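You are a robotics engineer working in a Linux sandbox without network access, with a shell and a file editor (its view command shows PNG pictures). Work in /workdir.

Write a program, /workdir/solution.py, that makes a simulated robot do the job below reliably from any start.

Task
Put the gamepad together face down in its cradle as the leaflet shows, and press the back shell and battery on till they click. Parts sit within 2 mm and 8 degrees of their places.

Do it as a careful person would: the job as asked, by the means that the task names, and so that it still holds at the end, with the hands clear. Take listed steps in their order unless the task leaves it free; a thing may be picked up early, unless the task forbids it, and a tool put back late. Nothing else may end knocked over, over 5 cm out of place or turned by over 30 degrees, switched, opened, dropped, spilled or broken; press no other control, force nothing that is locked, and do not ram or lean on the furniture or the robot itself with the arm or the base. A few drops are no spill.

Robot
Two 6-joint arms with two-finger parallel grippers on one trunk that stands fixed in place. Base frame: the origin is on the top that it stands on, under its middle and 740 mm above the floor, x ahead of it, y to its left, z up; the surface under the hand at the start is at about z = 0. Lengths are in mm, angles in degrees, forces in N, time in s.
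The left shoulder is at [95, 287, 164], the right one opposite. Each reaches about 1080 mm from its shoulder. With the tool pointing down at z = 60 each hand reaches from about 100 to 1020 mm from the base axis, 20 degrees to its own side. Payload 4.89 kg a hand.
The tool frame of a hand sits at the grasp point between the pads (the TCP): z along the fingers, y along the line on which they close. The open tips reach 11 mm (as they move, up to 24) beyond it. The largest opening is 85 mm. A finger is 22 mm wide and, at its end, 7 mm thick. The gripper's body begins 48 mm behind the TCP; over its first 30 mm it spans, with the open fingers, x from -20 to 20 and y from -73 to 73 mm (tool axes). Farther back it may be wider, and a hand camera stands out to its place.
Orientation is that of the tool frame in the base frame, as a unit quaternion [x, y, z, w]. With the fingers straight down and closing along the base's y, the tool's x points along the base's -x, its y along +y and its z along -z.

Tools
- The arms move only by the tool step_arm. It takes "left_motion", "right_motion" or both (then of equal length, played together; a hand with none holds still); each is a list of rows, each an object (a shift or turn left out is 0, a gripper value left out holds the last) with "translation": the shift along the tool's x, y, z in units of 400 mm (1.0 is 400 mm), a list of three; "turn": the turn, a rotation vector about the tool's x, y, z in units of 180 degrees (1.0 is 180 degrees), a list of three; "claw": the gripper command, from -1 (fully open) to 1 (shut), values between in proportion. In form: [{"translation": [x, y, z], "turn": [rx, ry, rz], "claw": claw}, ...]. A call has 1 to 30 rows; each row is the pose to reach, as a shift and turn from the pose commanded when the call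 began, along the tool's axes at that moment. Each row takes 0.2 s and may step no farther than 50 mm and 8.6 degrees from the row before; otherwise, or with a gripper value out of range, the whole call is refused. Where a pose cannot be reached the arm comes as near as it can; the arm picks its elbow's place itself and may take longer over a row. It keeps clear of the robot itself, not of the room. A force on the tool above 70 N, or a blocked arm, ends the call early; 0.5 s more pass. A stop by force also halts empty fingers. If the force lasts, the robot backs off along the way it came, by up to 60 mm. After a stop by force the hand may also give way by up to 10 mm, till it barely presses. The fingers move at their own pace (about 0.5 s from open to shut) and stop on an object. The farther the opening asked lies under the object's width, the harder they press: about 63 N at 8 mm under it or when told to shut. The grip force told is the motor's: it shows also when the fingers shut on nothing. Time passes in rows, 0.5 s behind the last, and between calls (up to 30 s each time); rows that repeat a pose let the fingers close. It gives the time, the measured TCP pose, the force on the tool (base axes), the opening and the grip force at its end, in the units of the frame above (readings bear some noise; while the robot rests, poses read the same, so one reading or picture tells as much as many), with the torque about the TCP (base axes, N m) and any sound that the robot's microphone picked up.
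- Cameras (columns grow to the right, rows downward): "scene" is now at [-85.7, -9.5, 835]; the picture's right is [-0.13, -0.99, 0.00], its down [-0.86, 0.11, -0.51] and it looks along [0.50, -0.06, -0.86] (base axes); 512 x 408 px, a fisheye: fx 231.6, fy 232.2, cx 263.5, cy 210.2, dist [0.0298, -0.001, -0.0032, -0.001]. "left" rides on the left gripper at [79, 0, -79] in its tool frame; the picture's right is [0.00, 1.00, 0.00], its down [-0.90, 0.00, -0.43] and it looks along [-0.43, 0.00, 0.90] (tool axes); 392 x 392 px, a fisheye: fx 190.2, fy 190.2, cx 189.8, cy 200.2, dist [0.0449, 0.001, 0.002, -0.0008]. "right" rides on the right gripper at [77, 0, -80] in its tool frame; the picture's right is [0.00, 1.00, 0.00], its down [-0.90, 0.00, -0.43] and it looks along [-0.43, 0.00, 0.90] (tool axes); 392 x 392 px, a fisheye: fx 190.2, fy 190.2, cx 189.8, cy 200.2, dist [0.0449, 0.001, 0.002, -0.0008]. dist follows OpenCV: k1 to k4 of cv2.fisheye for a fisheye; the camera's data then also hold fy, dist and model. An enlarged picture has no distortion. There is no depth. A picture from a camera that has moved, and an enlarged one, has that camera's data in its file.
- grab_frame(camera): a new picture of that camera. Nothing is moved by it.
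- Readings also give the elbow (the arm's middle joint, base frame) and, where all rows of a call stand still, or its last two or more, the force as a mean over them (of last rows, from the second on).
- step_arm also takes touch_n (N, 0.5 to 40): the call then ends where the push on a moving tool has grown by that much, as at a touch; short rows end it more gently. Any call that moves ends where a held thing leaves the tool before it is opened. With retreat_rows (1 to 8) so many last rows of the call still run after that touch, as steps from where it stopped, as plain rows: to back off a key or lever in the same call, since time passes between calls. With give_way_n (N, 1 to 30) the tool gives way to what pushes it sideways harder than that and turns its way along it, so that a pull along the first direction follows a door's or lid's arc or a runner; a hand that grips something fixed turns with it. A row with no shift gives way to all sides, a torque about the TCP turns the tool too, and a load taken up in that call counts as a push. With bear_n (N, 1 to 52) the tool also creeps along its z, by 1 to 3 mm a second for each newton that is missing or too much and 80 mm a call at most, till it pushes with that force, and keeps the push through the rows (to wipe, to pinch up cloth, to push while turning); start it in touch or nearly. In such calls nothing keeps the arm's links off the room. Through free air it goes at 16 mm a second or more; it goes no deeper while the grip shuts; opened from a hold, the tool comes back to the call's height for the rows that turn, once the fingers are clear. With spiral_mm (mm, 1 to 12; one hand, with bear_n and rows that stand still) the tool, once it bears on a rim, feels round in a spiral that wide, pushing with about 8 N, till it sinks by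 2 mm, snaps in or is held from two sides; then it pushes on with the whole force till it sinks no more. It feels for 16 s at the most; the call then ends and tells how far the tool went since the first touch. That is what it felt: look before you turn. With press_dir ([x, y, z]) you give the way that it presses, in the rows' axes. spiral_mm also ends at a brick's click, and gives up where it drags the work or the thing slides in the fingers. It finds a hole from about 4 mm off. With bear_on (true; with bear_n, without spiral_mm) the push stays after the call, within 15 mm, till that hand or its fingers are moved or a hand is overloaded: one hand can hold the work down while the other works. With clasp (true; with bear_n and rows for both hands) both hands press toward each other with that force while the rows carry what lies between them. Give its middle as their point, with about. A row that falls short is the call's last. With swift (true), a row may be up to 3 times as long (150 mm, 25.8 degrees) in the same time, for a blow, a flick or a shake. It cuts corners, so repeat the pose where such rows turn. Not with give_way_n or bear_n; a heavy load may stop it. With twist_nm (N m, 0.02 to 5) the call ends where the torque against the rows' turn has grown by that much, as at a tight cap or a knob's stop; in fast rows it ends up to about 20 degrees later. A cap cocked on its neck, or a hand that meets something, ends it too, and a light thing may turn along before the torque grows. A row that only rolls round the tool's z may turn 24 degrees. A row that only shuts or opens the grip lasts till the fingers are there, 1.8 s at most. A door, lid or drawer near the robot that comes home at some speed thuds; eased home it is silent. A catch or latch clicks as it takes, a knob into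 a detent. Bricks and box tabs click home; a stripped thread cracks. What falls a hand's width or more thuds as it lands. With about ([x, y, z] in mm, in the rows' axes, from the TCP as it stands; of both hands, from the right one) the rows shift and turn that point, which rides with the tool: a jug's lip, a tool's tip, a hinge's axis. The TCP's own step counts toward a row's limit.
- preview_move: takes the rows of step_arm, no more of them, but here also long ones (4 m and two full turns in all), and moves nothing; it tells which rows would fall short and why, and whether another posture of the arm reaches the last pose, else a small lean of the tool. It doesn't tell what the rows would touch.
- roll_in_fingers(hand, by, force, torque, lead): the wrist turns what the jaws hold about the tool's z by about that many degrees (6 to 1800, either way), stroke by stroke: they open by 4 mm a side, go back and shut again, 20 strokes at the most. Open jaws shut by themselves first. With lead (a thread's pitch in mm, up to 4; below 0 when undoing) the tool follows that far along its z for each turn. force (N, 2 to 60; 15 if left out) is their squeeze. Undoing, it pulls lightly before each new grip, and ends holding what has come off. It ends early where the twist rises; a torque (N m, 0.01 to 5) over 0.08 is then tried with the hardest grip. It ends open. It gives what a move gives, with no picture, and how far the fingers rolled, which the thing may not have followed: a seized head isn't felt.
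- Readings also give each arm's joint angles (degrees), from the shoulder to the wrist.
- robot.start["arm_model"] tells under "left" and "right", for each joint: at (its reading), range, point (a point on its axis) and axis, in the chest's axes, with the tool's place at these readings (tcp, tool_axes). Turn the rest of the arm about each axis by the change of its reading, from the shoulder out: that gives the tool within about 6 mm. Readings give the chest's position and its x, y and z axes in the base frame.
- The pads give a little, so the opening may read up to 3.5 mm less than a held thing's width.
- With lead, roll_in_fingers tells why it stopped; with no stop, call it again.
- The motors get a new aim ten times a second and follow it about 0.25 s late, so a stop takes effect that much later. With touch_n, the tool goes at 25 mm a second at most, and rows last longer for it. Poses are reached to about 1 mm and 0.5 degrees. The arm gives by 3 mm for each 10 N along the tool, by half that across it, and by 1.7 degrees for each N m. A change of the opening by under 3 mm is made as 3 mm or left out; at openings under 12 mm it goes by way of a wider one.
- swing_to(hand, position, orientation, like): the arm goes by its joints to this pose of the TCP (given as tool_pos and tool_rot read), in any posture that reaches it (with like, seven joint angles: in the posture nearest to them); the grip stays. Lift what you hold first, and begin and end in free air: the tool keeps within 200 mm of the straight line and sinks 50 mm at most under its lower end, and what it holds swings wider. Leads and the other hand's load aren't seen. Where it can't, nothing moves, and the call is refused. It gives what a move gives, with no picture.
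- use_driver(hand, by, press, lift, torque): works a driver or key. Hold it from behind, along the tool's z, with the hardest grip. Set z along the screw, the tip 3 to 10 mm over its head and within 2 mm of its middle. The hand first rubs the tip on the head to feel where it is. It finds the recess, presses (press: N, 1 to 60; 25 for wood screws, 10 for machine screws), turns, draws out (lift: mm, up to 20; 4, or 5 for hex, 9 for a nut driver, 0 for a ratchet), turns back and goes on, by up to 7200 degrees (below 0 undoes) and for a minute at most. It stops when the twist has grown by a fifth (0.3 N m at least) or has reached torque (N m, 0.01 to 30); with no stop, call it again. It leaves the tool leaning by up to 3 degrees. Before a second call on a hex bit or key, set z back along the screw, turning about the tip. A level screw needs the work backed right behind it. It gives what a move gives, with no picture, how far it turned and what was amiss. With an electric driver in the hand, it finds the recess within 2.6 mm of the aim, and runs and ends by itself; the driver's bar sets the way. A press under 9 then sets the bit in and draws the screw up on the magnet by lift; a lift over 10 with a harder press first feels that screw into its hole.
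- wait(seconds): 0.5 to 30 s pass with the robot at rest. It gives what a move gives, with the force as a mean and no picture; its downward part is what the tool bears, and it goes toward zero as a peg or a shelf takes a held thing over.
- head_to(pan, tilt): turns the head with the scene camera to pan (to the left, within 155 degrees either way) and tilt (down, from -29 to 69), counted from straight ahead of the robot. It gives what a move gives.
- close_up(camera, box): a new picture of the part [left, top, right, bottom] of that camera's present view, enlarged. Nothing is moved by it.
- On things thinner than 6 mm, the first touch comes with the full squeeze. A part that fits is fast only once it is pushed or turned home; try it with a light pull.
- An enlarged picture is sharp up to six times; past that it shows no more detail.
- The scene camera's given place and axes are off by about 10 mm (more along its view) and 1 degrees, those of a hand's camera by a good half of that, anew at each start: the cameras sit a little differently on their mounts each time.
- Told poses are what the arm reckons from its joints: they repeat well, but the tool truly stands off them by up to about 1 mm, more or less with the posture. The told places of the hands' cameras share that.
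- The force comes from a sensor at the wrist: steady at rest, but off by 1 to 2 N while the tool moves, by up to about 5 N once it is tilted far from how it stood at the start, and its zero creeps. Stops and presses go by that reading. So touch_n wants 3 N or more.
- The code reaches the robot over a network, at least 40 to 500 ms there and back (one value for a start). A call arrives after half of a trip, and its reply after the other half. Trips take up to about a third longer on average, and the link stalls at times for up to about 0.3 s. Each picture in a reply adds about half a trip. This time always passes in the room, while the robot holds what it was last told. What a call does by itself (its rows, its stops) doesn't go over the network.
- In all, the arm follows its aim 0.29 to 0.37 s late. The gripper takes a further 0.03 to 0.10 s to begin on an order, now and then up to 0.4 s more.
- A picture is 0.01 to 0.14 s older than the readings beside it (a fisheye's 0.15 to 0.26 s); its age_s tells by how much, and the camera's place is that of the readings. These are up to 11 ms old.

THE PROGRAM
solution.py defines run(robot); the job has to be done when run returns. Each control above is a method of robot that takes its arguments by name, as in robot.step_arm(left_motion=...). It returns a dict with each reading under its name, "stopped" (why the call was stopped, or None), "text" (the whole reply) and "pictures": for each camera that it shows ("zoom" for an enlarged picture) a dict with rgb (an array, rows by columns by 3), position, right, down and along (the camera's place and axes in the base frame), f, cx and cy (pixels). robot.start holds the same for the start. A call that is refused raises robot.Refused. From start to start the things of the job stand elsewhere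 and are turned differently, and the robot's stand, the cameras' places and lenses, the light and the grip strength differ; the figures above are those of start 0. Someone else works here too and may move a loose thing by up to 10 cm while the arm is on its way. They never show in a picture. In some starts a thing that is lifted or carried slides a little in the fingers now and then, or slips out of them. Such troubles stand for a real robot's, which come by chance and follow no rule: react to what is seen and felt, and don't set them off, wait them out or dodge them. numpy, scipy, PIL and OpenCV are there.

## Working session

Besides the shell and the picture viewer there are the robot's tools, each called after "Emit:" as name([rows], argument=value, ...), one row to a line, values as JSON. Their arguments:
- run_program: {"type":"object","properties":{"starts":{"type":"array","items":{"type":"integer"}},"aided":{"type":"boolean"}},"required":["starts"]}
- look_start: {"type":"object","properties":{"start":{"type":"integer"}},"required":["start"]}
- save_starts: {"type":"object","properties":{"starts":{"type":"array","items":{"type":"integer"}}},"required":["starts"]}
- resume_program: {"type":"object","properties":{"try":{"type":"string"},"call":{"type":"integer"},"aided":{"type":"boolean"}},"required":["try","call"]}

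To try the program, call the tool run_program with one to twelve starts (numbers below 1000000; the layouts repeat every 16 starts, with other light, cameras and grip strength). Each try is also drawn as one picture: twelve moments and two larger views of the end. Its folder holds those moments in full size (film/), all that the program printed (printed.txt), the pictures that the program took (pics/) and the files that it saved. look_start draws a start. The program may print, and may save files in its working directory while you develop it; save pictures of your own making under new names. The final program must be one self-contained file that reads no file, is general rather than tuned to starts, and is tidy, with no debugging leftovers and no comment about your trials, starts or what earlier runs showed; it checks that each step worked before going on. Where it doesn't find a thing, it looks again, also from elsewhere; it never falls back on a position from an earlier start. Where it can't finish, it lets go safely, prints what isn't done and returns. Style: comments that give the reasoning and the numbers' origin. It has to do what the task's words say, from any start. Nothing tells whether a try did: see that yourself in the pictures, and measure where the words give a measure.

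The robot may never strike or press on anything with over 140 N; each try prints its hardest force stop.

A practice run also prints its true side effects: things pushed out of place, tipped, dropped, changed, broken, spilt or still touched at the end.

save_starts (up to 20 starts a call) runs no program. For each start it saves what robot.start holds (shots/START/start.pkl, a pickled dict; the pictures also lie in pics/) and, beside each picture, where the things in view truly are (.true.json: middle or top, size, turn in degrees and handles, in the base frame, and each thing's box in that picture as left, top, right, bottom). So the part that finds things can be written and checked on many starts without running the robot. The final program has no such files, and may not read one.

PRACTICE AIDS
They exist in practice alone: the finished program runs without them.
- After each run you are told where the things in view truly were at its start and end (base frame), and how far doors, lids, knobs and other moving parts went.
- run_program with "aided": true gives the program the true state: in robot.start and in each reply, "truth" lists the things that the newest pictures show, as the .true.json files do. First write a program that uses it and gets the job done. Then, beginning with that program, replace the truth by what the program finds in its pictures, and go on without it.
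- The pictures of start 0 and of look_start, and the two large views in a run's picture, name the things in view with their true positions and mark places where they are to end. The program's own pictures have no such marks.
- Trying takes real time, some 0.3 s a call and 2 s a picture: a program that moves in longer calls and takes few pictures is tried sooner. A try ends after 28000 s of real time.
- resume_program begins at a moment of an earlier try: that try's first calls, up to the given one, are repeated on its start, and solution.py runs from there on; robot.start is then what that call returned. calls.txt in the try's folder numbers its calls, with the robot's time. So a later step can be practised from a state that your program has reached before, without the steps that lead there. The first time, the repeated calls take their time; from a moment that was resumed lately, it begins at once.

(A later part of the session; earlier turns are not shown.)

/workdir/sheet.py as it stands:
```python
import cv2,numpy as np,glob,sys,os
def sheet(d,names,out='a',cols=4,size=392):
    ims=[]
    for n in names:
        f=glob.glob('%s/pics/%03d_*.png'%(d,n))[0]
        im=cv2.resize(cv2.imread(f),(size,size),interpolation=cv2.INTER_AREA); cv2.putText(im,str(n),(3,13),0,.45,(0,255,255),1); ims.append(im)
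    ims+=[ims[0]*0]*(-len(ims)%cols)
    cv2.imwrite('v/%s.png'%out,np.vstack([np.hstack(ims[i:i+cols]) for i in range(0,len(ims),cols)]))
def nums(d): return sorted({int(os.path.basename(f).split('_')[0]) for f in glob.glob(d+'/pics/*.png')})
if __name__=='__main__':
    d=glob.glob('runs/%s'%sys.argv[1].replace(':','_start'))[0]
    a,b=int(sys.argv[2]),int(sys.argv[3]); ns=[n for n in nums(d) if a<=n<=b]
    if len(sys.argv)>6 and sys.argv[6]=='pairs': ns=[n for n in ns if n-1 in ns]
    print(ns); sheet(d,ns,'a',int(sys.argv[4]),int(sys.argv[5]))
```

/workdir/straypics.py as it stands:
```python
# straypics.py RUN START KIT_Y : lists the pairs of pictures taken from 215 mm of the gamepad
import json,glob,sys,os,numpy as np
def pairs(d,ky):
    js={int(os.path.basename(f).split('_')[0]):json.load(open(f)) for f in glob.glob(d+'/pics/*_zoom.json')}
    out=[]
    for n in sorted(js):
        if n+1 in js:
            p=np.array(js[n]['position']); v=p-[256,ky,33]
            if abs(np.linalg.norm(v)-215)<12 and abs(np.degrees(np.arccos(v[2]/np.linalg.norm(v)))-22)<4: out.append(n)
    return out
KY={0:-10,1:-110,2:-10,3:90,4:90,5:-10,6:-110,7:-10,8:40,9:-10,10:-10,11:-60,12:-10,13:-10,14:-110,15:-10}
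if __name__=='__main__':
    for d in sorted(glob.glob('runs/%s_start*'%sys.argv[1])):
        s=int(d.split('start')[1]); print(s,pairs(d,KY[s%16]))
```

```bash
cd /workdir && sed -n 1,330p src/d_arm.py
```

```text
# ---------------------------------------------------------------------------
# The arms
# ---------------------------------------------------------------------------

DOWN = np.diag([-1.0, 1.0, -1.0])    # fingers down, closing along y, camera on the robot's side
ROW_MM, ROW_DEG = 40.0, 7.5          # under step_arm's limits of 50 mm and 8.6 degrees a row
CREEP_MM = 0.8                       # a row that feels its way: the arm stops 0.35 s late, and so adds only 5 N
HOVER_Z = 85.0                       # TCP height that keeps the finger tips over all that lies on the table
TRAVEL_Z = 110.0                     # TCP height that clears everything on the table but the leaflet
OVER_ALL_Z = 350.0                   # and one that clears the leaflet too, beside which the hand may start
POLE_ROOM = 230.0                    # from this x on, the hand can turn without meeting the robot's pole
FOOT_ROOM = 250.0                    # nearer to the arm's foot, the raised hand gets caught beside its shoulder
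OPEN_PLACE = np.array([340.0, 0.0, 250.0])    # ahead of the pole and clear of both arms' feet
TOUCH_N = 3.0                        # the least touch that the wrist's sensor tells from its own wander
AIMED_POINT = 11 * Z                 # the arm is steered by the open finger tips: turning about them is exact
CAMERA_AT = np.array([77.0, 0.0, -80.0])     # a hand camera's nominal place in tool axes,
CAMERA_LEAN = 25.5                           # and its lean toward the fingers


class Failed(Exception):
    """A step that could not be done."""


class Lost(Failed):
    """A part that no search has found, so that trying again is of no use."""


# A picture or a pose that fits nothing may also leave a computation without an answer.
MISHAPS = (Failed, ArithmeticError, LookupError, TypeError, ValueError, cv2.error)


def tool_rotation(yaw, pitch=0.0):
    """Fingers down, turned by yaw; with pitch > 0 the camera's side is raised."""
    return rot(Z, yaw) @ rot(Y, pitch) @ DOWN


def yaw_of(T):
    """The tool's turn about the vertical, once its lean is taken out."""
    return heading((turn_onto(T[:3, 2], -Z) @ T[:3, :3] @ DOWN)[:, 0])


def lean_of(T):
    """The rotation vector that remains of the tool's rotation beside its yaw."""
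    return rotvec(rot(Z, -yaw_of(T)) @ T[:3, :3] @ DOWN)


def lifted(T, height):
    """The pose at that height, unless it is higher."""
    return shifted(T, Z * max(0, height - T[2, 3]))


def straight(start, end, step=ROW_MM):
    """Poses on the straight way to end, at most one row apart."""
    turn = rotvec(end[:3, :3] @ start[:3, :3].T)
    shift = end[:3, 3] - start[:3, 3]
    count = int(np.ceil(max(np.linalg.norm(shift) / step, np.linalg.norm(turn) / ROW_DEG, 1)))
    return [pose(start[:3, 3] + shift * k / count, rot(turn * k / count) @ start[:3, :3])
            for k in range(1, count + 1)]


def through(*poses):
    """The rows from the first pose through the others."""
    return [T for a, b in zip(poses, poses[1:]) if not np.allclose(a, b, atol=1e-3) for T in straight(a, b)]


def clear_of_pole(T):
    """Whether the hand's corners keep 15 mm off the robot's pole, which is 30 mm in radius over its foot."""
    corners = apply(T, [[0, 0, 0], [0, 60, -60], [0, -60, -60], [100, 0, -95], [-60, 0, -100], [0, 0, -160]])
    return np.linalg.norm(corners[:, :2], axis=1).min() > 45


class Chain:
    """An arm's kinematics, from the joint axes that the robot tells."""

    def __init__(self, model, chest):
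        turning = [k for k, axis in enumerate(model['axis']) if np.any(axis)]
        self.turning = turning
        self.zero = np.array(model['at'], float)[turning]
        self.limits = np.array(model['range'], float)[turning]
        self.points = apply(chest, model['point'])[turning]
        self.axes = unit(np.array(model['axis'])[turning] @ chest[:3, :3].T)
        axes = Rotation.from_matrix(np.array(model['tool_axes']).T).as_matrix()
        self.tool = chest @ pose(model['tcp'], axes)
        self.base = self.points[0] * [1, 1, 0]

    def forward(self, joints):
        """The tool's pose, and each joint's point and axis."""
        T, points, axes = np.eye(4), np.empty((6, 3)), np.empty((6, 3))
        for k in range(6):
            points[k], axes[k] = apply(T, self.points[k]), T[:3, :3] @ self.axes[k]
            R = cv2.Rodrigues(self.axes[k] * np.radians(joints[k] - self.zero[k]))[0]
            T = T @ pose(self.points[k] - R @ self.points[k], R)
        return T @ self.tool, points, axes

    def solve(self, target, joints):
        """The joints, near the given ones, that reach the target, with their points; else None.

        Turns are weighed as the shift that they give 200 mm away, which is the hand's length.
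        """
        for _ in range(12):
            T, points, axes = self.forward(joints)
            turn = cv2.Rodrigues(target[:3, :3] @ T[:3, :3].T)[0].ravel()
            error = np.r_[target[:3, 3] - T[:3, 3], 200 * turn]
            if np.abs(error).max() < 1.0:
                inside = (joints > self.limits[:, 0] + 2) & (joints < self.limits[:, 1] - 2)
                return (joints, points) if inside.all() else None
            jacobian = np.vstack([np.cross(axes, T[:3, 3] - points).T, 200 * axes.T])
            step = np.degrees(np.linalg.solve(jacobian.T @ jacobian + np.eye(6), jacobian.T @ error))
            joints = joints + step * min(1.0, 25 / np.abs(step).max())
        return None


class Rig:
    """The robot with its latest readings, and what is known of the room."""

    def __init__(self, robot):
        self.robot = robot
        self.reading = robot.start
        self.snaps = 0            # how often a catch has been heard to take
        # Till the cradle tells where the bench is, the side wall and the leaflet are taken to stand this near.
        self.wall_y, self.leaflet_x = -540.0, 500.0
        self.left, self.right = Arm(self, 'left'), Arm(self, 'right')

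    def call(self, tool, **arguments):
        """Calls one of the robot's tools, keeps its readings and listens for catches."""
        try:
            reply = getattr(self.robot, tool)(**arguments)
        except self.robot.Refused as refusal:
            raise Failed('%s was refused: %s' % (tool, refusal)) from refusal
        if 'left_tool_pos' in reply:
            self.reading = reply
        heard = reply['text'].partition('heard:')[2]
        if heard: note('HEARD', heard)  #D
        self.snaps += 'snap' in heard or 'click' in heard
        return reply


class Arm:
    """An arm with its hand and camera: plans and plays moves, and takes pictures."""

    def __init__(self, rig, side):
        self.rig, self.side = rig, side
        start = rig.robot.start
        chest = pose(start['chest position'], np.array(start['chest axes'], float).T)
        self.chain = Chain(start['arm_model'][side], chest)
        self.lens = start['pictures'][side]
        self.mount = pose(CAMERA_AT, rot(Y, -CAMERA_LEAN) @ rot(Z, 90))
        self.told_offsets = []
        self.correction = np.eye(4)       # from the camera's told pose to its true one
        self.white = np.full(3, 200.0)    # the table's colour in this camera, once it has been seen
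        self.aim = self.pose              # the commanded pose, from which a call's rows are counted
        self.came_by = []                 # the poses of the last routes, as far back as they join up

    @property  #D
    def force(self): return np.array(self.read('force'), float)  #D
    def read(self, name):
        return self.rig.reading[self.side + '_' + name]

    @property
    def pose(self):
        return pose(self.read('tool_pos'), Rotation.from_quat(self.read('tool_rot')).as_matrix())

    @property
    def joints(self):
        return np.array(self.read('joint angles'), float)[self.chain.turning]

    @property
    def opening(self):
        return float(self.read('grip_width'))

    # Planning

    def trace(self, poses, joints=None):
        """The joints at the end of these poses; None if one is out of reach or too near the room."""
        least = 0.0
        if joints is None:
            # An arm that already stands nearer than it should may move, as long as it comes no nearer.
            joints = self.joints
            least = np.minimum(self.margins(self.pose, self.chain.forward(joints)[1]) - 5, 0)
        for T in poses:
            solved = self.chain.solve(T, joints)
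            if solved is None:
                return None
            joints, margins = solved[0], self.margins(T, solved[1])
            if (margins < least).any():
                return None
            least = np.clip(margins - 5, least, 0)
        return joints

    def can_stand(self, T):
        """Whether some posture like the present one reaches T, clear of the room."""
        here = self.pose
        swing = wrap(heading(T[:3, 3] - self.chain.base) - heading(here[:3, 3] - self.chain.base))
        guess = self.joints + np.r_[swing, 0, 0, 0, 0, swing - yaw_of(T) + yaw_of(here)]
        guess[5] = wrap(guess[5])
        return self.trace([T], guess) is not None

    def margins(self, T, points):
        """The room that the hand at T and the joints at these points have to spare from table, wall and leaflet."""
        # The joints' housings are 60 mm in radius; 25 mm more are kept free.
        links = np.vstack([points[2:], points[2] + points[1] - points[0]])
        hand = apply(T, [[0, 0, 0], [0, 60, -60], [0, -60, -60], CAMERA_AT, [0, 0, -160]])
        wall = self.rig.wall_y
        margins = [points[2:, 2].min() - 100, links[:, 1].min() - wall - 85, hand[:, 1].min() - wall - 50]
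        # The leaflet is 265 mm high and leans back by 145 mm. At its top a light knock
        # would topple it, so there 45 mm more are kept free.
        for spots, radius in ((hand, np.array([15, 12, 12, 30, 50])), (points[3:], 70)):
            before = self.rig.leaflet_x + (145 - 45) / 265 * spots[:, 2] - spots[:, 0]
            margins.append((np.maximum(spots[:, 2] - 290, before) - radius).min())
        return np.array(margins)

    def sweep(self, start, end, whole_turns):
        """Poses on an arc round the arm's foot, so that the hand never cuts close to it."""
        a, b = start[:3, 3] - self.chain.base, end[:3, 3] - self.chain.base
        first = np.r_[np.hypot(*a[:2]), heading(a), a[2], yaw_of(start), lean_of(start)]
        change = np.r_[np.hypot(*b[:2]), heading(b), b[2], yaw_of(end), lean_of(end)] - first
        change[3] = wrap(change[3]) + 360 * whole_turns
        way = np.linalg.norm([change[0], np.radians(change[1]) * (first[0] + max(change[0], 0)), change[2]])
        count = int(np.ceil(max(way / ROW_MM, np.linalg.norm(change[3:]) / ROW_DEG, 1)))
        steps = first + np.arange(1, count + 1)[:, None] / count * change
        return [pose(self.chain.base + rot(Z, s[1]) @ [s[0], 0, s[2]], rot(Z, s[3]) @ rot(s[4:]) @ DOWN)
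                for s in steps]

    def routes(self, start, end, height):
        """Ways from start to end: up, over and down, with the hand turning either way round.

        Beside the robot's pole the hand has no room to turn, so there it may first go straight out ahead.
        """
        detours = (False, True) if min(start[0, 3], end[0, 3]) < POLE_ROOM else (False,)
        for lift in (0, 70, 160):
            over_start, over_end = (lifted(T, height + lift) for T in (start, end))
            for detour in detours:
                out, back = (shifted(T, X * detour * max(0, POLE_ROOM - T[0, 3])) for T in (over_start, over_end))
                for whole_turns in (0, 1, -1):
                    yield (through(start, over_start, out) + self.sweep(out, back, whole_turns)
                           + through(back, over_end, end))

    def plan(self, end, then=(), opening=None, height=TRAVEL_Z):
        """A way to end that the arm can go, and from which it can go on through the poses of then."""
        here, onward = self.pose, through(end, *then)
        # Where the arm would meet the robot's body, it may first step toward the open, or go back the way it came.
        aside = shifted(here, 80 * unit((OPEN_PLACE - here[:3, 3]) * [1, 1, 0]) + 15 * Z)
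        back = [lifted(T, min(height, here[2, 3] + 10 * k)) for k, T in enumerate(self.came_by[::-1][:25])]
        for lead in ([here], [here, aside], [here] + back):
            routes = (through(*lead) + route for route in self.routes(lead[-1], end, height))
            routes = (route for route in routes
                      if all(map(clear_of_pole, route)) and self.trace(route + onward) is not None)
            for route in itertools.islice(routes, 3 if len(lead) == 1 else 1):
                # A preview takes 30 rows, but long ones.
                rows = route[::-int(np.ceil(len(route) / (30 - len(then))))][::-1] + list(then)
                blocked = self.first_blocked(rows, opening)
                if blocked is None:
                    return route
                if blocked >= len(rows) - len(then):
                    return None
        return None

    def first_blocked(self, poses, opening=None):
        """Asks the robot for the index of the first pose at which it would meet itself or its stand; else None."""
        reply = self.rig.call('preview_move', **{self.side + '_motion': self.rows(poses, opening)})
        found = re.search(r'fall short\D*(\d+)', reply['text'])
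        return found and int(found.group(1)) - 1

    # Moving

    def rows(self, poses, opening=None):
        """The poses as step_arm's rows, in its units of 400 mm, 180 degrees and half the 85 mm opening."""
        back, turn, rows = inv(self.aim), np.zeros(3), []
        for T in poses:
            # Past half a turn, the rotation vector has to go on growing rather than flip.
            short = rotvec((back @ T)[:3, :3])
            turn = min(short, short - 360 * unit(short), key=lambda v: np.linalg.norm(v - turn))
            rows.append({'translation': ((back @ T)[:3, 3] / 400).tolist(), 'turn': (turn / 180).tolist()})
        if opening is not None:
            for row in rows:
                row['claw'] = float(np.clip(1 - opening / 42.5, -1, 1))
        return rows

    def play(self, poses, opening=None, **options):
        """Goes through the poses; gives the reason if the robot stopped early."""
        while poses:
            # A call holds 30 rows, and a row's turn is counted from the call's start.
            count = 20 if len(poses) > 24 else len(poses)
            motion = {self.side + '_motion': self.rows(poses[:count], opening)}
            stopped = self.rig.call('step_arm', **motion, **options)['stopped']
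            reached, aim = self.pose, poses[count - 1]
            if stopped and 'as was asked' not in stopped: note('STOP', stopped[:150], shown(reached))  #D
            if stopped and "row's line" in stopped:
                aim = min(np.linspace(self.aim, aim, 200), key=lambda T: distance(T, reached))
            # After a press, a stop by force or a row that fell short, the command is where the tool stands.
            # Otherwise the tool is within 1 mm and 0.5 degrees of it, and a light touch may double that.
            kept = 'bear_n' not in options and distance(aim, reached) < 2.5 and turn_between(aim, reached) < 1.5
            self.aim = aim if kept else reached
            if stopped:
                return stopped
            poses = poses[count:]
        return None

    def anchor(self):
        """Makes the commanded pose the measured one, so that the next short moves end as near their aims as can be."""
        self.aim = self.pose
        self.rig.call('swing_to', hand=self.side, position=self.read('tool_pos'), orientation=self.read('tool_rot'),
                      like=self.read('joint angles'))

    def poise(self, T, point, lean):
        """Goes to T, and makes it exact for this point (in tool axes).

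        Poses are reached to half a millimetre each way; a lean of up to so many degrees makes that up.
        """
        self.move(T, step=8)
        self.anchor()
        pivot = apply(self.aim, AIMED_POINT)
        lever, miss = apply(self.aim, point) - pivot, apply(T, point) - apply(self.aim, point)
        turn = np.degrees(np.cross(lever, miss - Z * (miss @ lever) / lever[2]) / (lever @ lever))
        self.move(turned(self.aim, pivot, unit(turn) * min(np.linalg.norm(turn), lean)))

    def follow(self, poses, opening=None):
        """Goes through the poses in free air, and comes to rest so that a picture is of that place."""
        stopped = self.play(poses + poses[-1:] * 2, opening)
        if stopped:
            raise Failed(stopped)
        if np.linalg.norm(self.pose[:3, 3] - poses[-1][:3, 3]) > 8:
            raise Failed('the %s arm fell short of its aim' % self.side)

    def trail(self):
        """The poses by which the hand has come, unless it has done something else since."""
        joined = any(distance(T, self.pose) < 3 and turn_between(T, self.pose) < 2 for T in self.came_by[-1:])
        return self.came_by + [self.pose] if joined else [self.pose]
```

```bash
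cd /workdir && cat > /tmp/inside.py <<'EOF'
import sys,glob,cv2,numpy as np
sys.path.insert(0,'/workdir')
from straypics import pairs,KY
run=sys.argv[1]; sel=sys.argv[2:]
rows=[]
for s in sel:
    d=glob.glob('runs/%s_start%s'%(run,s))[0]; p=pairs(d,KY[int(s)%16])
    # first check (before the pads) and the last before the circuit / the back shell
    groups=[]
    for n in p:
        if groups and n-groups[-1][-1]<10: groups[-1].append(n)
        else: groups.append([n])
    ns=[groups[0][-1],groups[0][-1]+1,groups[1][-1],groups[1][-1]+1,groups[-1][-1],groups[-1][-1]+1]
    ims=[]
    for n in ns:
        im=cv2.resize(cv2.imread(glob.glob('%s/pics/%03d_*.png'%(d,n))[0]),(300,300),interpolation=cv2.INTER_AREA)
        cv2.putText(im,'%s %d'%(s,n),(3,13),0,.45,(0,255,255),1); ims.append(im)
    rows.append(np.hstack(ims))
cv2.imwrite('v/%s.png'%('in_'+sel[0]),np.vstack(rows))
EOF
python3 /tmp/inside.py 101 413700 413701 413702 413703; python3 /tmp/inside.py 101 413704 413706 413707 413708;  python3 /tmp/inside.py 101 413709 413710 413711; sed -n 330,464p src/d_arm.py
```

```text
        return self.came_by + [self.pose] if joined else [self.pose]

    def go(self, route, opening=None):
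        self.came_by = self.trail() + route
        self.follow(route, opening)

    def back_out(self):
        """Where the hand has got to a place behind the robot's pole from which no way is found, retraces its steps."""
        trail = self.trail()
        way = list(itertools.takewhile(lambda T: T[0, 3] < POLE_ROOM and T[2, 3] > HOVER_Z - 2, trail[::-1]))
        if len(way) > 2 and not self.plan(pose(OPEN_PLACE, tool_rotation(0))):
            note('BACK OUT', len(way), shown(way[0]), shown(way[-1]))
            self.came_by = trail[:len(trail) - len(way) + 1]
            self.follow(way)

    def move(self, end, opening=None, step=ROW_MM):
        self.follow(straight(self.aim, end, step), opening)

    def travel(self, end, opening=None, height=TRAVEL_Z):
        route = self.plan(end, opening=opening, height=height)
        if route is None:
            raise Failed('no way for the %s arm' % self.side)
        self.go(route, opening)

    def touch_down(self, point, yaws, leeway):
        """Sets the shut finger tips on a top that is within leeway of the point, in the first yaw that serves."""
        for yaw in yaws:
            on = pose(point + Z * tip_depth(0), tool_rotation(yaw))
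            over, under = shifted(on, Z * (leeway + 2)), shifted(on, -Z * leeway)
            route = self.can_stand(over) and self.plan(over, [under, shifted(over, 45 * Z)], 0, HOVER_Z)
            if route:
                self.go(route, 0)
                if not self.play(straight(over, under, CREEP_MM) + [under], touch_n=TOUCH_N):
                    raise Failed('the fingers found nothing to touch')
                return
        raise Failed('no way for the %s arm' % self.side)

    def lift_off(self):
        """Rises after a press, which leaves the commanded pose as deep as the arm gave (up to 16 mm)."""
        self.play(straight(self.aim, shifted(self.aim, 45 * Z), 10) + [shifted(self.aim, 45 * Z)] * 2)
        self.anchor()
        self.move(self.aim, 45)

    def feel_height(self, point, yaws, leeway):
        self.touch_down(point, yaws, leeway)
        height = self.pose[2, 3] - tip_depth(0)
        self.move(shifted(self.aim, 40 * Z), 40)
        return height

    # The hand's camera

    def told_camera(self, data):
        axes = Rotation.from_matrix(np.stack([data['right'], data['down'], data['along']], 1)).as_matrix()
        return pose(data['position'], axes)

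    def picture(self, data):
        """The picture with its camera's true pose.

        The told camera pose is finer than the told tool pose, but stands off it by a fixed shift.
        """
        told = self.told_camera(data)
        self.told_offsets.append(told[:3, 3] - apply(self.pose, CAMERA_AT))
        told = shifted(told, -np.mean(self.told_offsets, 0))
        picture = Picture(data, told @ self.correction)
        picture.told, picture.white = told, self.white
        picture.tool, picture.opening = told @ inv(self.mount), self.opening
        return picture

    def grab(self):
        return self.picture(self.rig.call('grab_frame', camera=self.side)['pictures'][self.side])

    def zoom(self, points, margin=5.0):
        """An enlarged picture that holds these points, with a margin (mm) round them."""
        wide = Picture(self.lens, self.pose @ self.mount @ self.correction)
        points = np.atleast_2d(points)
        pixels = wide.project(points)
        size = np.array(wide.rgb.shape[1::-1])
        # Past six times an enlarged picture shows no more detail.
        half = np.ptp(pixels, axis=0).max() / 2 + margin * wide.f[0] / np.linalg.norm(points.mean(0) - wide.eye)
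        half = np.clip(half, size.min() / 12, size.min() / 2 - 1)
        centre = np.clip((pixels.min(0) + pixels.max(0)) / 2, half, size - half)
        box = [int(round(v)) for v in (*(centre - half), *(centre + half))]
        return self.picture(self.rig.call('close_up', camera=self.side, box=box)['pictures']['zoom'])

    def viewpoints(self, target, eye, yaws=None):
        """Tool poses with the camera at eye and the target well in view, those with the least turning first."""
        present = yaw_of(self.pose)
        found = []
        for yaw in (present + np.arange(-150, 181, 30) if yaws is None else yaws):
            for pitch in (0, 15, -15, 30, 45):
                R = tool_rotation(yaw, pitch)
                view = Picture(self.lens, pose(eye - R @ CAMERA_AT, R) @ self.mount)
                view.tool, view.opening = view.camera @ inv(self.mount), self.opening
                off_axis = angle_between(target - eye, view.camera[:3, 2])
                ring = target + np.c_[circle(0, 0, 22)[::4], np.zeros(9)]
                roomy = view.tool[2, 3] > HOVER_Z and level_distance(view.tool[:3, 3], self.chain.base) > FOOT_ROOM
                # The lens sees 55 degrees to each side, and an enlarged picture needs room round its middle.
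                if off_axis < 38 and roomy and not view.behind_hand(ring).any():
                    found.append((abs(wrap(yaw - present)) + abs(pitch) + off_axis ** 2 / 30, view.tool))
        return [T for _, T in sorted(found, key=lambda pair: pair[0])]

    def look_from(self, target, eye, yaws=None):
        """Takes the camera to eye, facing the target. Tells whether the arm could get there."""
        tried = 0
        for T in self.viewpoints(target, eye, yaws):
            if self.can_stand(T):
                route = self.plan(T, height=HOVER_Z)
                if route:
                    self.go(route)
                    return True
                tried += 1
                if tried == 4:
                    break
        self.back_out()
        return False

    def withdraw(self):
        """Takes the hand well clear of the work."""
        self.back_out()
        here = self.pose
        for end in (pose(OPEN_PLACE, tool_rotation(0)), pose(OPEN_PLACE, here[:3, :3]), shifted(here, 80 * Z)):
            route = self.plan(end)
            if route:
                return self.go(route)
        raise Failed('no way for the %s arm' % self.side)

    def park(self):
        """Swings the arm round its foot to behind the robot, where its elbow and shoulder are out of the way."""
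        outward = 1 if self.side == 'left' else -1
        for azimuth, height in itertools.product((140 * outward, 120 * outward, 95 * outward), (400, OVER_ALL_Z)):
            end = pose(self.chain.base + rot(Z, azimuth) @ [400, 0, height], tool_rotation(azimuth))
            route = self.plan(end, height=height)
            if route:
                return self.go(route)
        raise Failed('no way for the %s arm' % self.side)
```

View /workdir/v/in_413700.png

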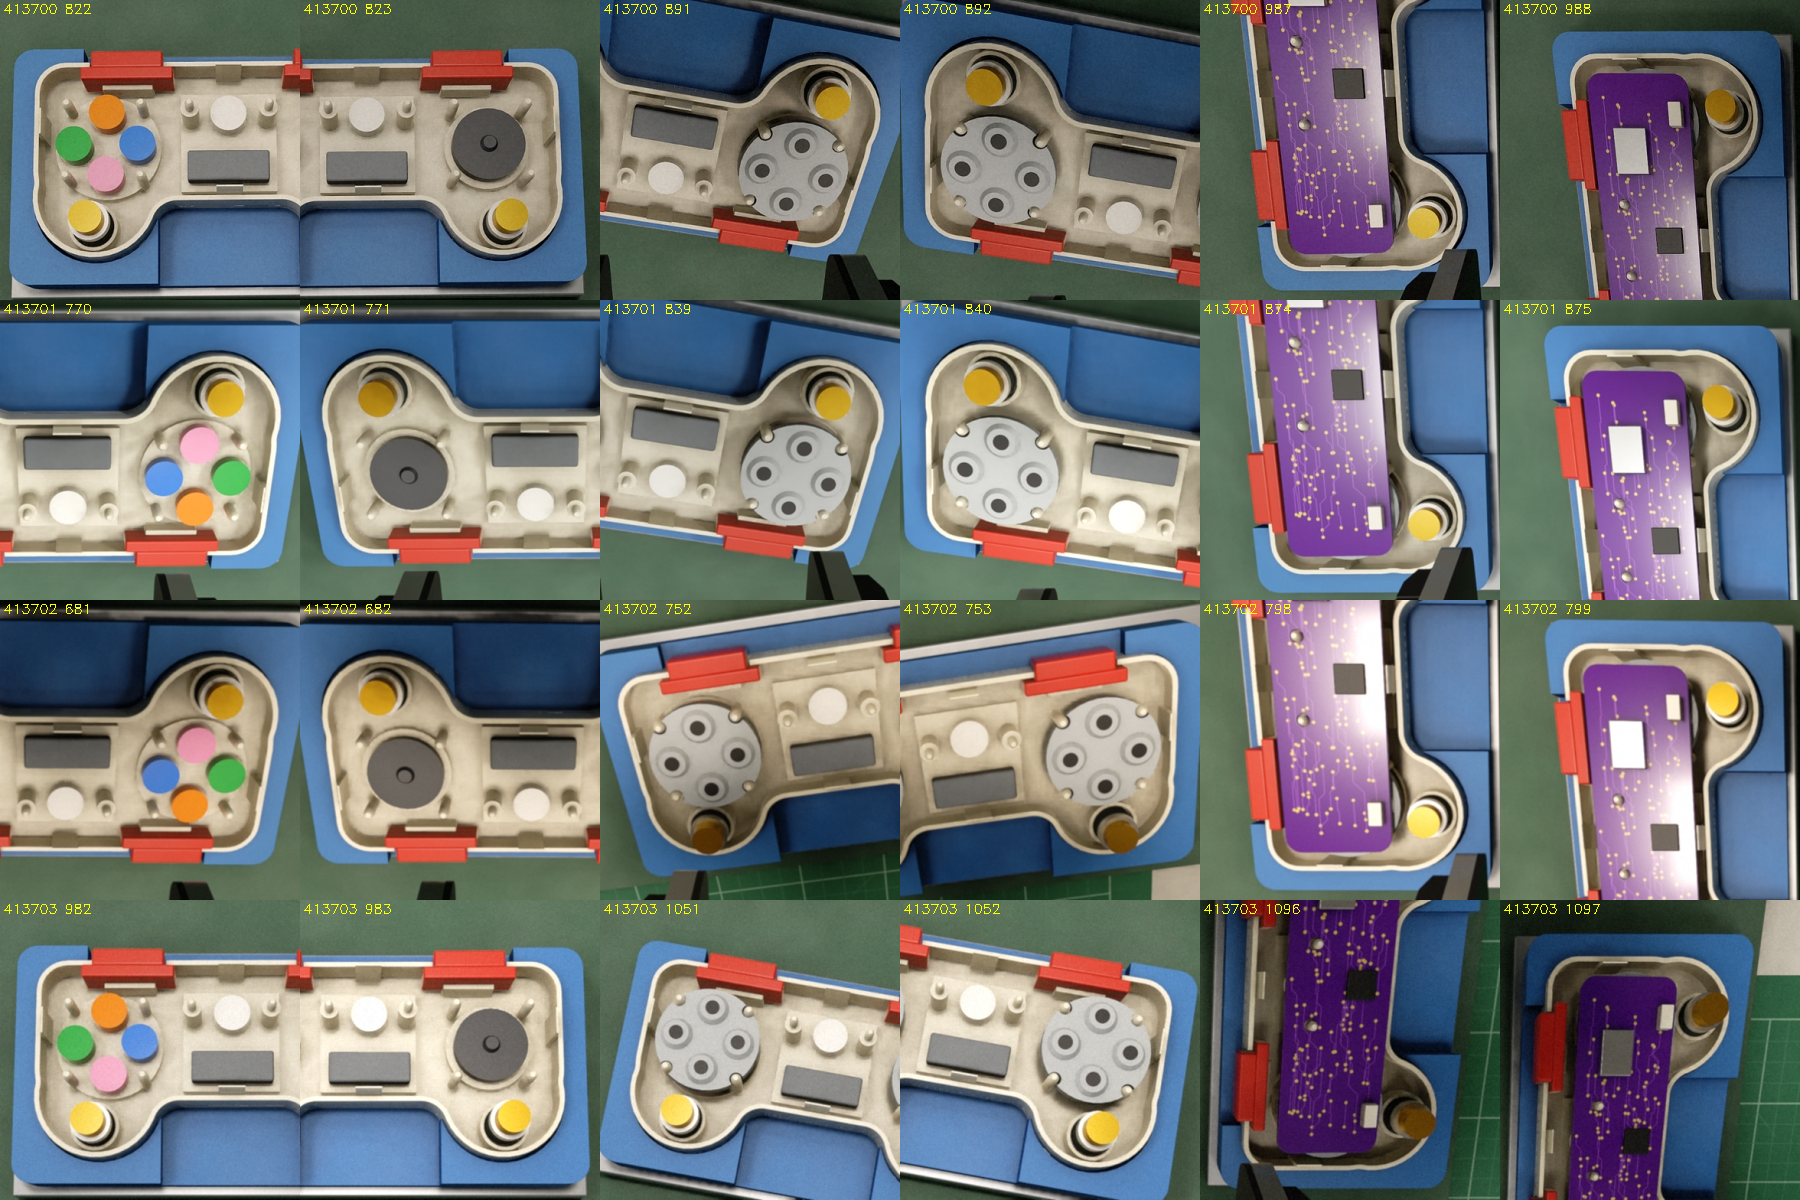

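View /workdir/v/in_413704.png

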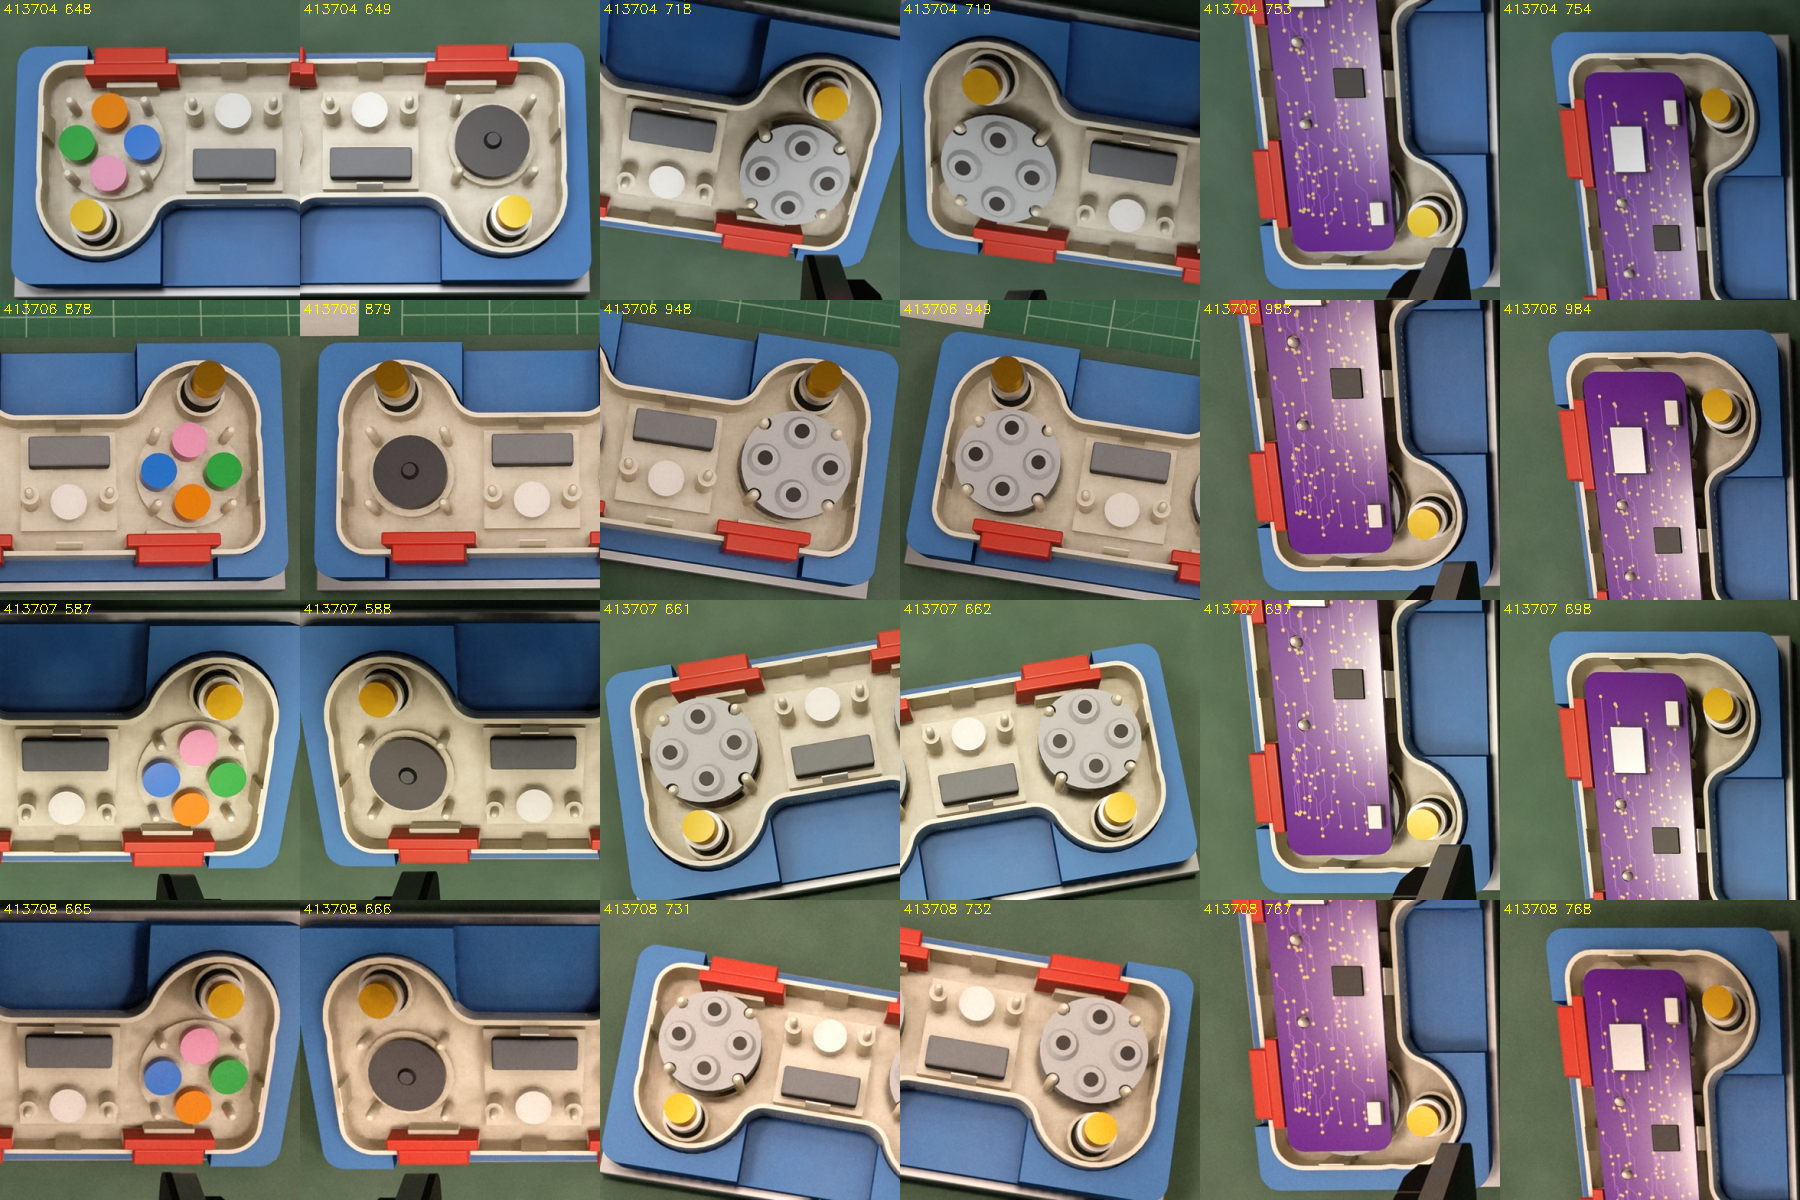

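View /workdir/v/in_413709.png

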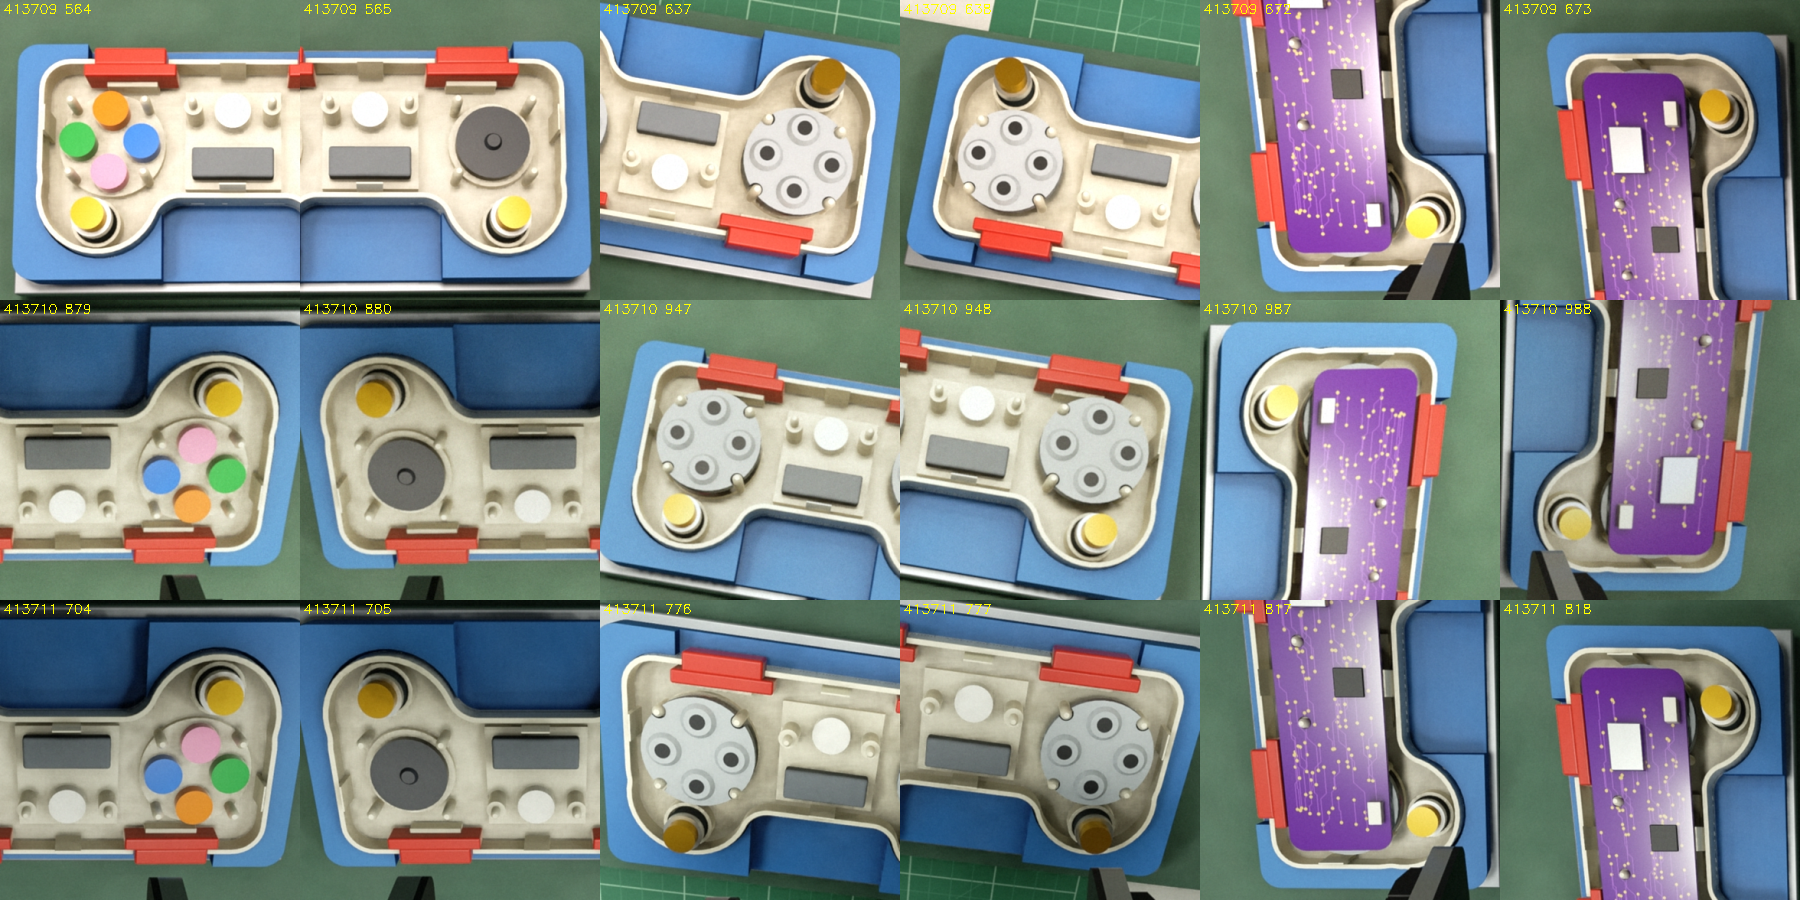

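```bash
cd /workdir && python3 -c "
from sheet import *
sheet('runs/101_start413705',[133,139,147,148],'a',4,392)"; ls runs/101_start413703 runs/101_start413711; for s in 413703 413711; do grep -n -i "force\|stop" runs/101_start$s/calls.txt | head -5; done; cat runs/101_start413703/printed.txt
```

```text
runs/101_start413703:
calls.txt
film
film.png
pics
printed.txt
solution.py

runs/101_start413711:
calls.txt
film
film.png
pics
printed.txt
solution.py
green button: stopped in row 10 (right hand): the held thing left the tool; the commanded pose is now the measured one
cross key: the cross key does not go in
The gamepad is put together; the back shell and the battery have clicked.
```

View /workdir/v/a.png

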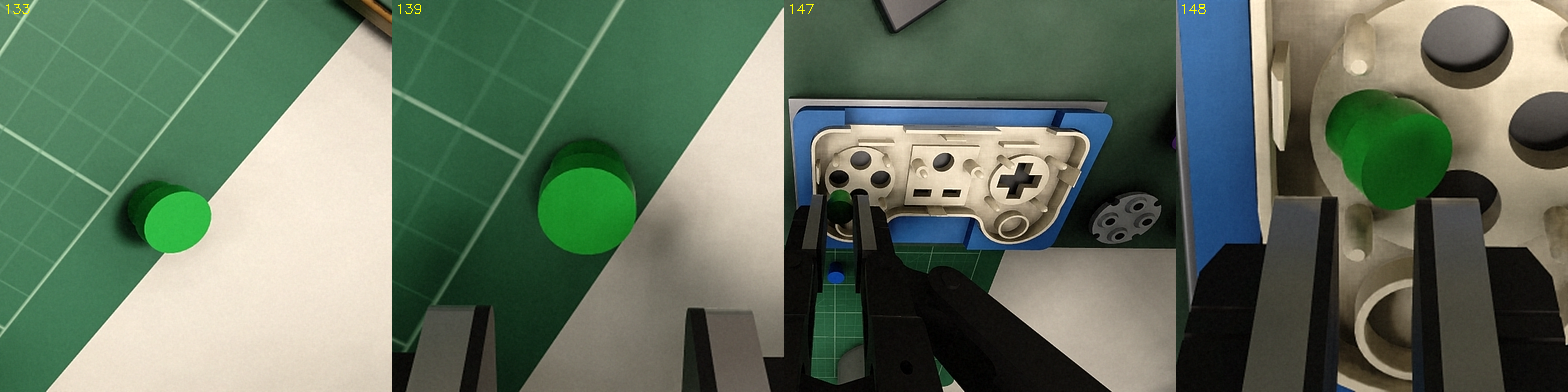

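```bash
cd /workdir && sed -n 1,137p src/e_bench.py; cat build.sh; head -30 src/a_geometry.py
```

```text
# ---------------------------------------------------------------------------
# The bench: the cradle, the cameras' true places, and where the parts lie
# ---------------------------------------------------------------------------

def spot_cradle(picture):
    """A rough pose of the cradle: the blue frame of its size that the picture shows in front of the leaflet."""
    low, cell = np.array([100.0, -450.0]), 2.0
    image, shown = from_above(picture, low, (480, 450), BOARD_TOP + 15, cell)
    r, g, b = np.moveaxis(image.astype(float) + 10, -1, 0)
    blue = cv2.morphologyEx((shown & (b > 1.3 * r) & (b > 1.1 * g)).astype(np.uint8), cv2.MORPH_CLOSE, np.ones((3, 3)))
    for contour in cv2.findContours(blue, cv2.RETR_EXTERNAL, cv2.CHAIN_APPROX_NONE)[0]:
        corners = cv2.boxPoints(cv2.minAreaRect(contour))[:, ::-1] * cell + low
        short, long = sorted([corners[1] - corners[0], corners[2] - corners[1]], key=np.linalg.norm)
        # The frame is 96 by 172 mm; the camera, not yet calibrated, may be a sixth off.
        if 80 < np.linalg.norm(short) < 125 and 150 < np.linalg.norm(long) < 205:
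            return flat(*corners.mean(0), BOARD_TOP, wrap(heading(long) + 90, 180))
    return None


def find_cradle(rig):
    """Looks down on the bench from one place after another, till the cradle shows."""
    arm = rig.right
    for x, y in ((380, 0), (380, -130), (380, 130), (300, 0)):
        route = arm.plan(pose((x, y, 260), tool_rotation(0, 10)), opening=85, height=OVER_ALL_Z)
        if not route:
            continue
        arm.go(route, 85)
        T = spot_cradle(arm.grab())
        if T is not None:
            picture = arm.zoom(apply(T, CRADLE.corners), 30)
            guesses = [T @ flat(0, 0, 0, turn + side) for turn in (-6, -3, 0, 3, 6) for side in (0, 180)]
            return search_pose([picture], CRADLE, guesses, grid_of(20, 2, (-16, -8, 0, 8, 16)), 3.0)[0].T
    raise Failed('the cradle is not to be seen')


def calibrate(arm, T):
    """Learns the hand camera's true place from views of the cradle, whose pose it gives."""
    middle = apply(T, CRADLE.middle)
    pictures, correction = [], np.eye(4)
    # Only views with the hand turned all round tell the camera's place apart from the cradle's.
    for yaw, azimuth, tilt in ((0, 180, 25), (0, 0, 15), (-60, 60, 25), (60, 270, 30), (120, 250, 20), (180, 0, 30),
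                               (180, 120, 15)):
        if not arm.look_from(middle, middle + 215 * bearing(azimuth, tilt), [yaw]):
            continue
        picture = arm.zoom(apply(T, CRADLE.corners), 10)
        # Seen from each place by itself, the cradle gives the camera's place there.
        picture.camera = picture.told @ correction
        seen = search_pose([picture], CRADLE, [T], grid_of(14, 1.5, (-12, -6, 0, 6, 12)), 2.0)[0]
        seen = fit_pose([picture], CRADLE, seen.T)
        if seen.support > 0.22:
            pictures.append((picture, inv(seen.T) @ picture.camera))
            correction, T = reconcile(pictures, T)
    if len(pictures) < 4:
        raise Failed('the %s camera could not be calibrated' % arm.side)
    # Pictures hardly tell how far the camera sits behind the finger tips; a touch on the cradle's floor does.
    floor = apply(T, [10, 0, CRADLE_FLOOR])
    felt = arm.feel_height(floor, yaw_of(arm.pose) + np.array([0, -40, 40, -80, 80]), 7)
    correction, T = reconcile(pictures, T, felt - CRADLE_FLOOR)
    arm.correction, T = fit_camera([picture for picture, _ in pictures], CRADLE, T, correction)
    return T


def reconcile(pictures, T, felt=None):
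    """The camera's correction and the cradle's pose that best agree with each view, and with the height felt."""
    def misses(x):
        correction, place = pose(x[:3], rot(x[3:6])), flat(*x[6:])
        offs = [apply(picture.told @ correction @ inv(seen), CRADLE.corners[:8]) - apply(place, CRADLE.corners[:8])
                for picture, seen in pictures]
        # The mounts are told to be some 6 mm and 0.6 degrees off.
        height = (x[8] - BOARD_TOP) / 3 if felt is None else (x[8] - felt) / 0.01
        return np.r_[np.ravel(offs), x[:3] / 6, x[3:6] / 0.6, height]

    x = least_squares(misses, np.r_[np.zeros(6), T[:3, 3], heading(T[:3, 0])]).x
    return pose(x[:3], rot(x[3:6])), flat(*x[6:])


def table_white(pictures):
    """The colour that the camera gives to the pale table and shells: the brighter of the greyish pixels."""
    pixels = np.vstack([picture.rgb.reshape(-1, 3) for picture in pictures]).astype(float)
    pixels = pixels[(pixels.max(1) < 250) & (pixels.min(1) > 0.6 * pixels.max(1))]
    return np.median(pixels[pixels.sum(1) >= np.percentile(pixels.sum(1), 60)], 0)


class Terrain:
    """The heights of the things round a place."""

    CELL, HALF = 0.5, 180.0    # as fine as the least gap that is asked for, and as wide as the leaning hand

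    def __init__(self, centre, things):
        self.low = np.asarray(centre[:2]) - self.HALF
        self.height = np.zeros((int(2 * self.HALF / self.CELL),) * 2, np.float32)
        slices = []
        for solid, T in things:
            # What overhangs, like the pole's plate, is no ground.
            for outline, z0, z1, holes in (prism for prism in solid.prisms if prism[1] < 80):
                for z in [z1] if tilt_of(T) < 3 else np.linspace(z0, z1, int(z1 - z0) + 2):
                    slices.append([apply(T, np.c_[contour, np.full(len(contour), z)]) for contour in [outline, *holes]])
        for contours in sorted(slices, key=lambda contours: contours[0][:, 2].max()):
            cells = [np.round((c[:, 1::-1] - self.low[::-1]) / self.CELL * 8).astype(np.int32) for c in contours]
            cv2.fillPoly(self.height, cells, float(contours[0][:, 2].max()), shift=3)

    def cells(self, points):
        cells = np.clip((points[..., :2] - self.low) / self.CELL + 0.5, 0, len(self.height) - 1).astype(np.int32)
        return cells[..., 0], cells[..., 1]

    def at(self, points):
        return self.height[self.cells(points)]

    def raised(self, points):
        """A copy in which the ground reaches up to these points."""
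        other = copy.copy(self)
        other.height = self.height.copy()
        np.maximum.at(other.height, self.cells(points), points[:, 2])
        return other

    def widened(self, margin, higher=0.0):
        """A copy in which all things are wider by the margin, and so much higher."""
        other = copy.copy(self)
        size = 2 * int(round(margin / self.CELL)) + 1
        other.height = cv2.dilate(self.height, cv2.getStructuringElement(cv2.MORPH_ELLIPSE, (size, size))) + higher
        return other

    def gaps(self, poses, points):
        """For each pose, how far these points of the posed thing stay over the ground."""
        world = points @ np.swapaxes(poses[:, :3, :3], 1, 2) + poses[:, None, :3, 3]
        return (world[..., 2] - self.at(world)).min(1)


class Sighting:
    """A part's pose, and points in the things that stand round it."""

    def __init__(self, T, clutter):
        self.T, self.clutter = T, clutter


#!/bin/bash
# build.sh [test file]: src parts + test run() -> solution.py ; without argument uses src/z_run.py
cd /workdir; export LC_ALL=C
if [ -n "$1" ]; then cat src/[a-y]*_*.py "$@" > solution.py; else cat src/[a-z]*_*.py > solution.py; fi
python3 -m py_compile solution.py
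"""Puts the gamepad together face down in its cradle, in the order of its leaflet.

The parts leave only tenths of a millimetre in their holes, which is less than the cameras and the
arm are off. So the right hand's camera is first calibrated on the cradle, and each part is then

1. found in a survey of the bench, and made sure of by fitting its shape to close views from three sides,
2. gripped so that the fingers have room both where it lies and at its seat; one that has toppled is
   first set upright,
3. measured in the fingers together with the shell under it, which takes the arm's error out,
4. lowered by touch, and tried a little aside where it meets a rim,
5. looked at in its seat. The back shell and the battery are pressed till they are heard to click.

A part that has been moved, or has slid or slipped in the fingers, is sought and taken again.
"""

import copy
import functools
import itertools
import re

import cv2
import numpy as np
from scipy.optimize import least_squares
from scipy.spatial.transform import Rotation

# ---------------------------------------------------------------------------
# Geometry. Lengths are in mm, angles in degrees, poses are 4x4 matrices.
# ---------------------------------------------------------------------------

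X, Y, Z = np.eye(3)
```

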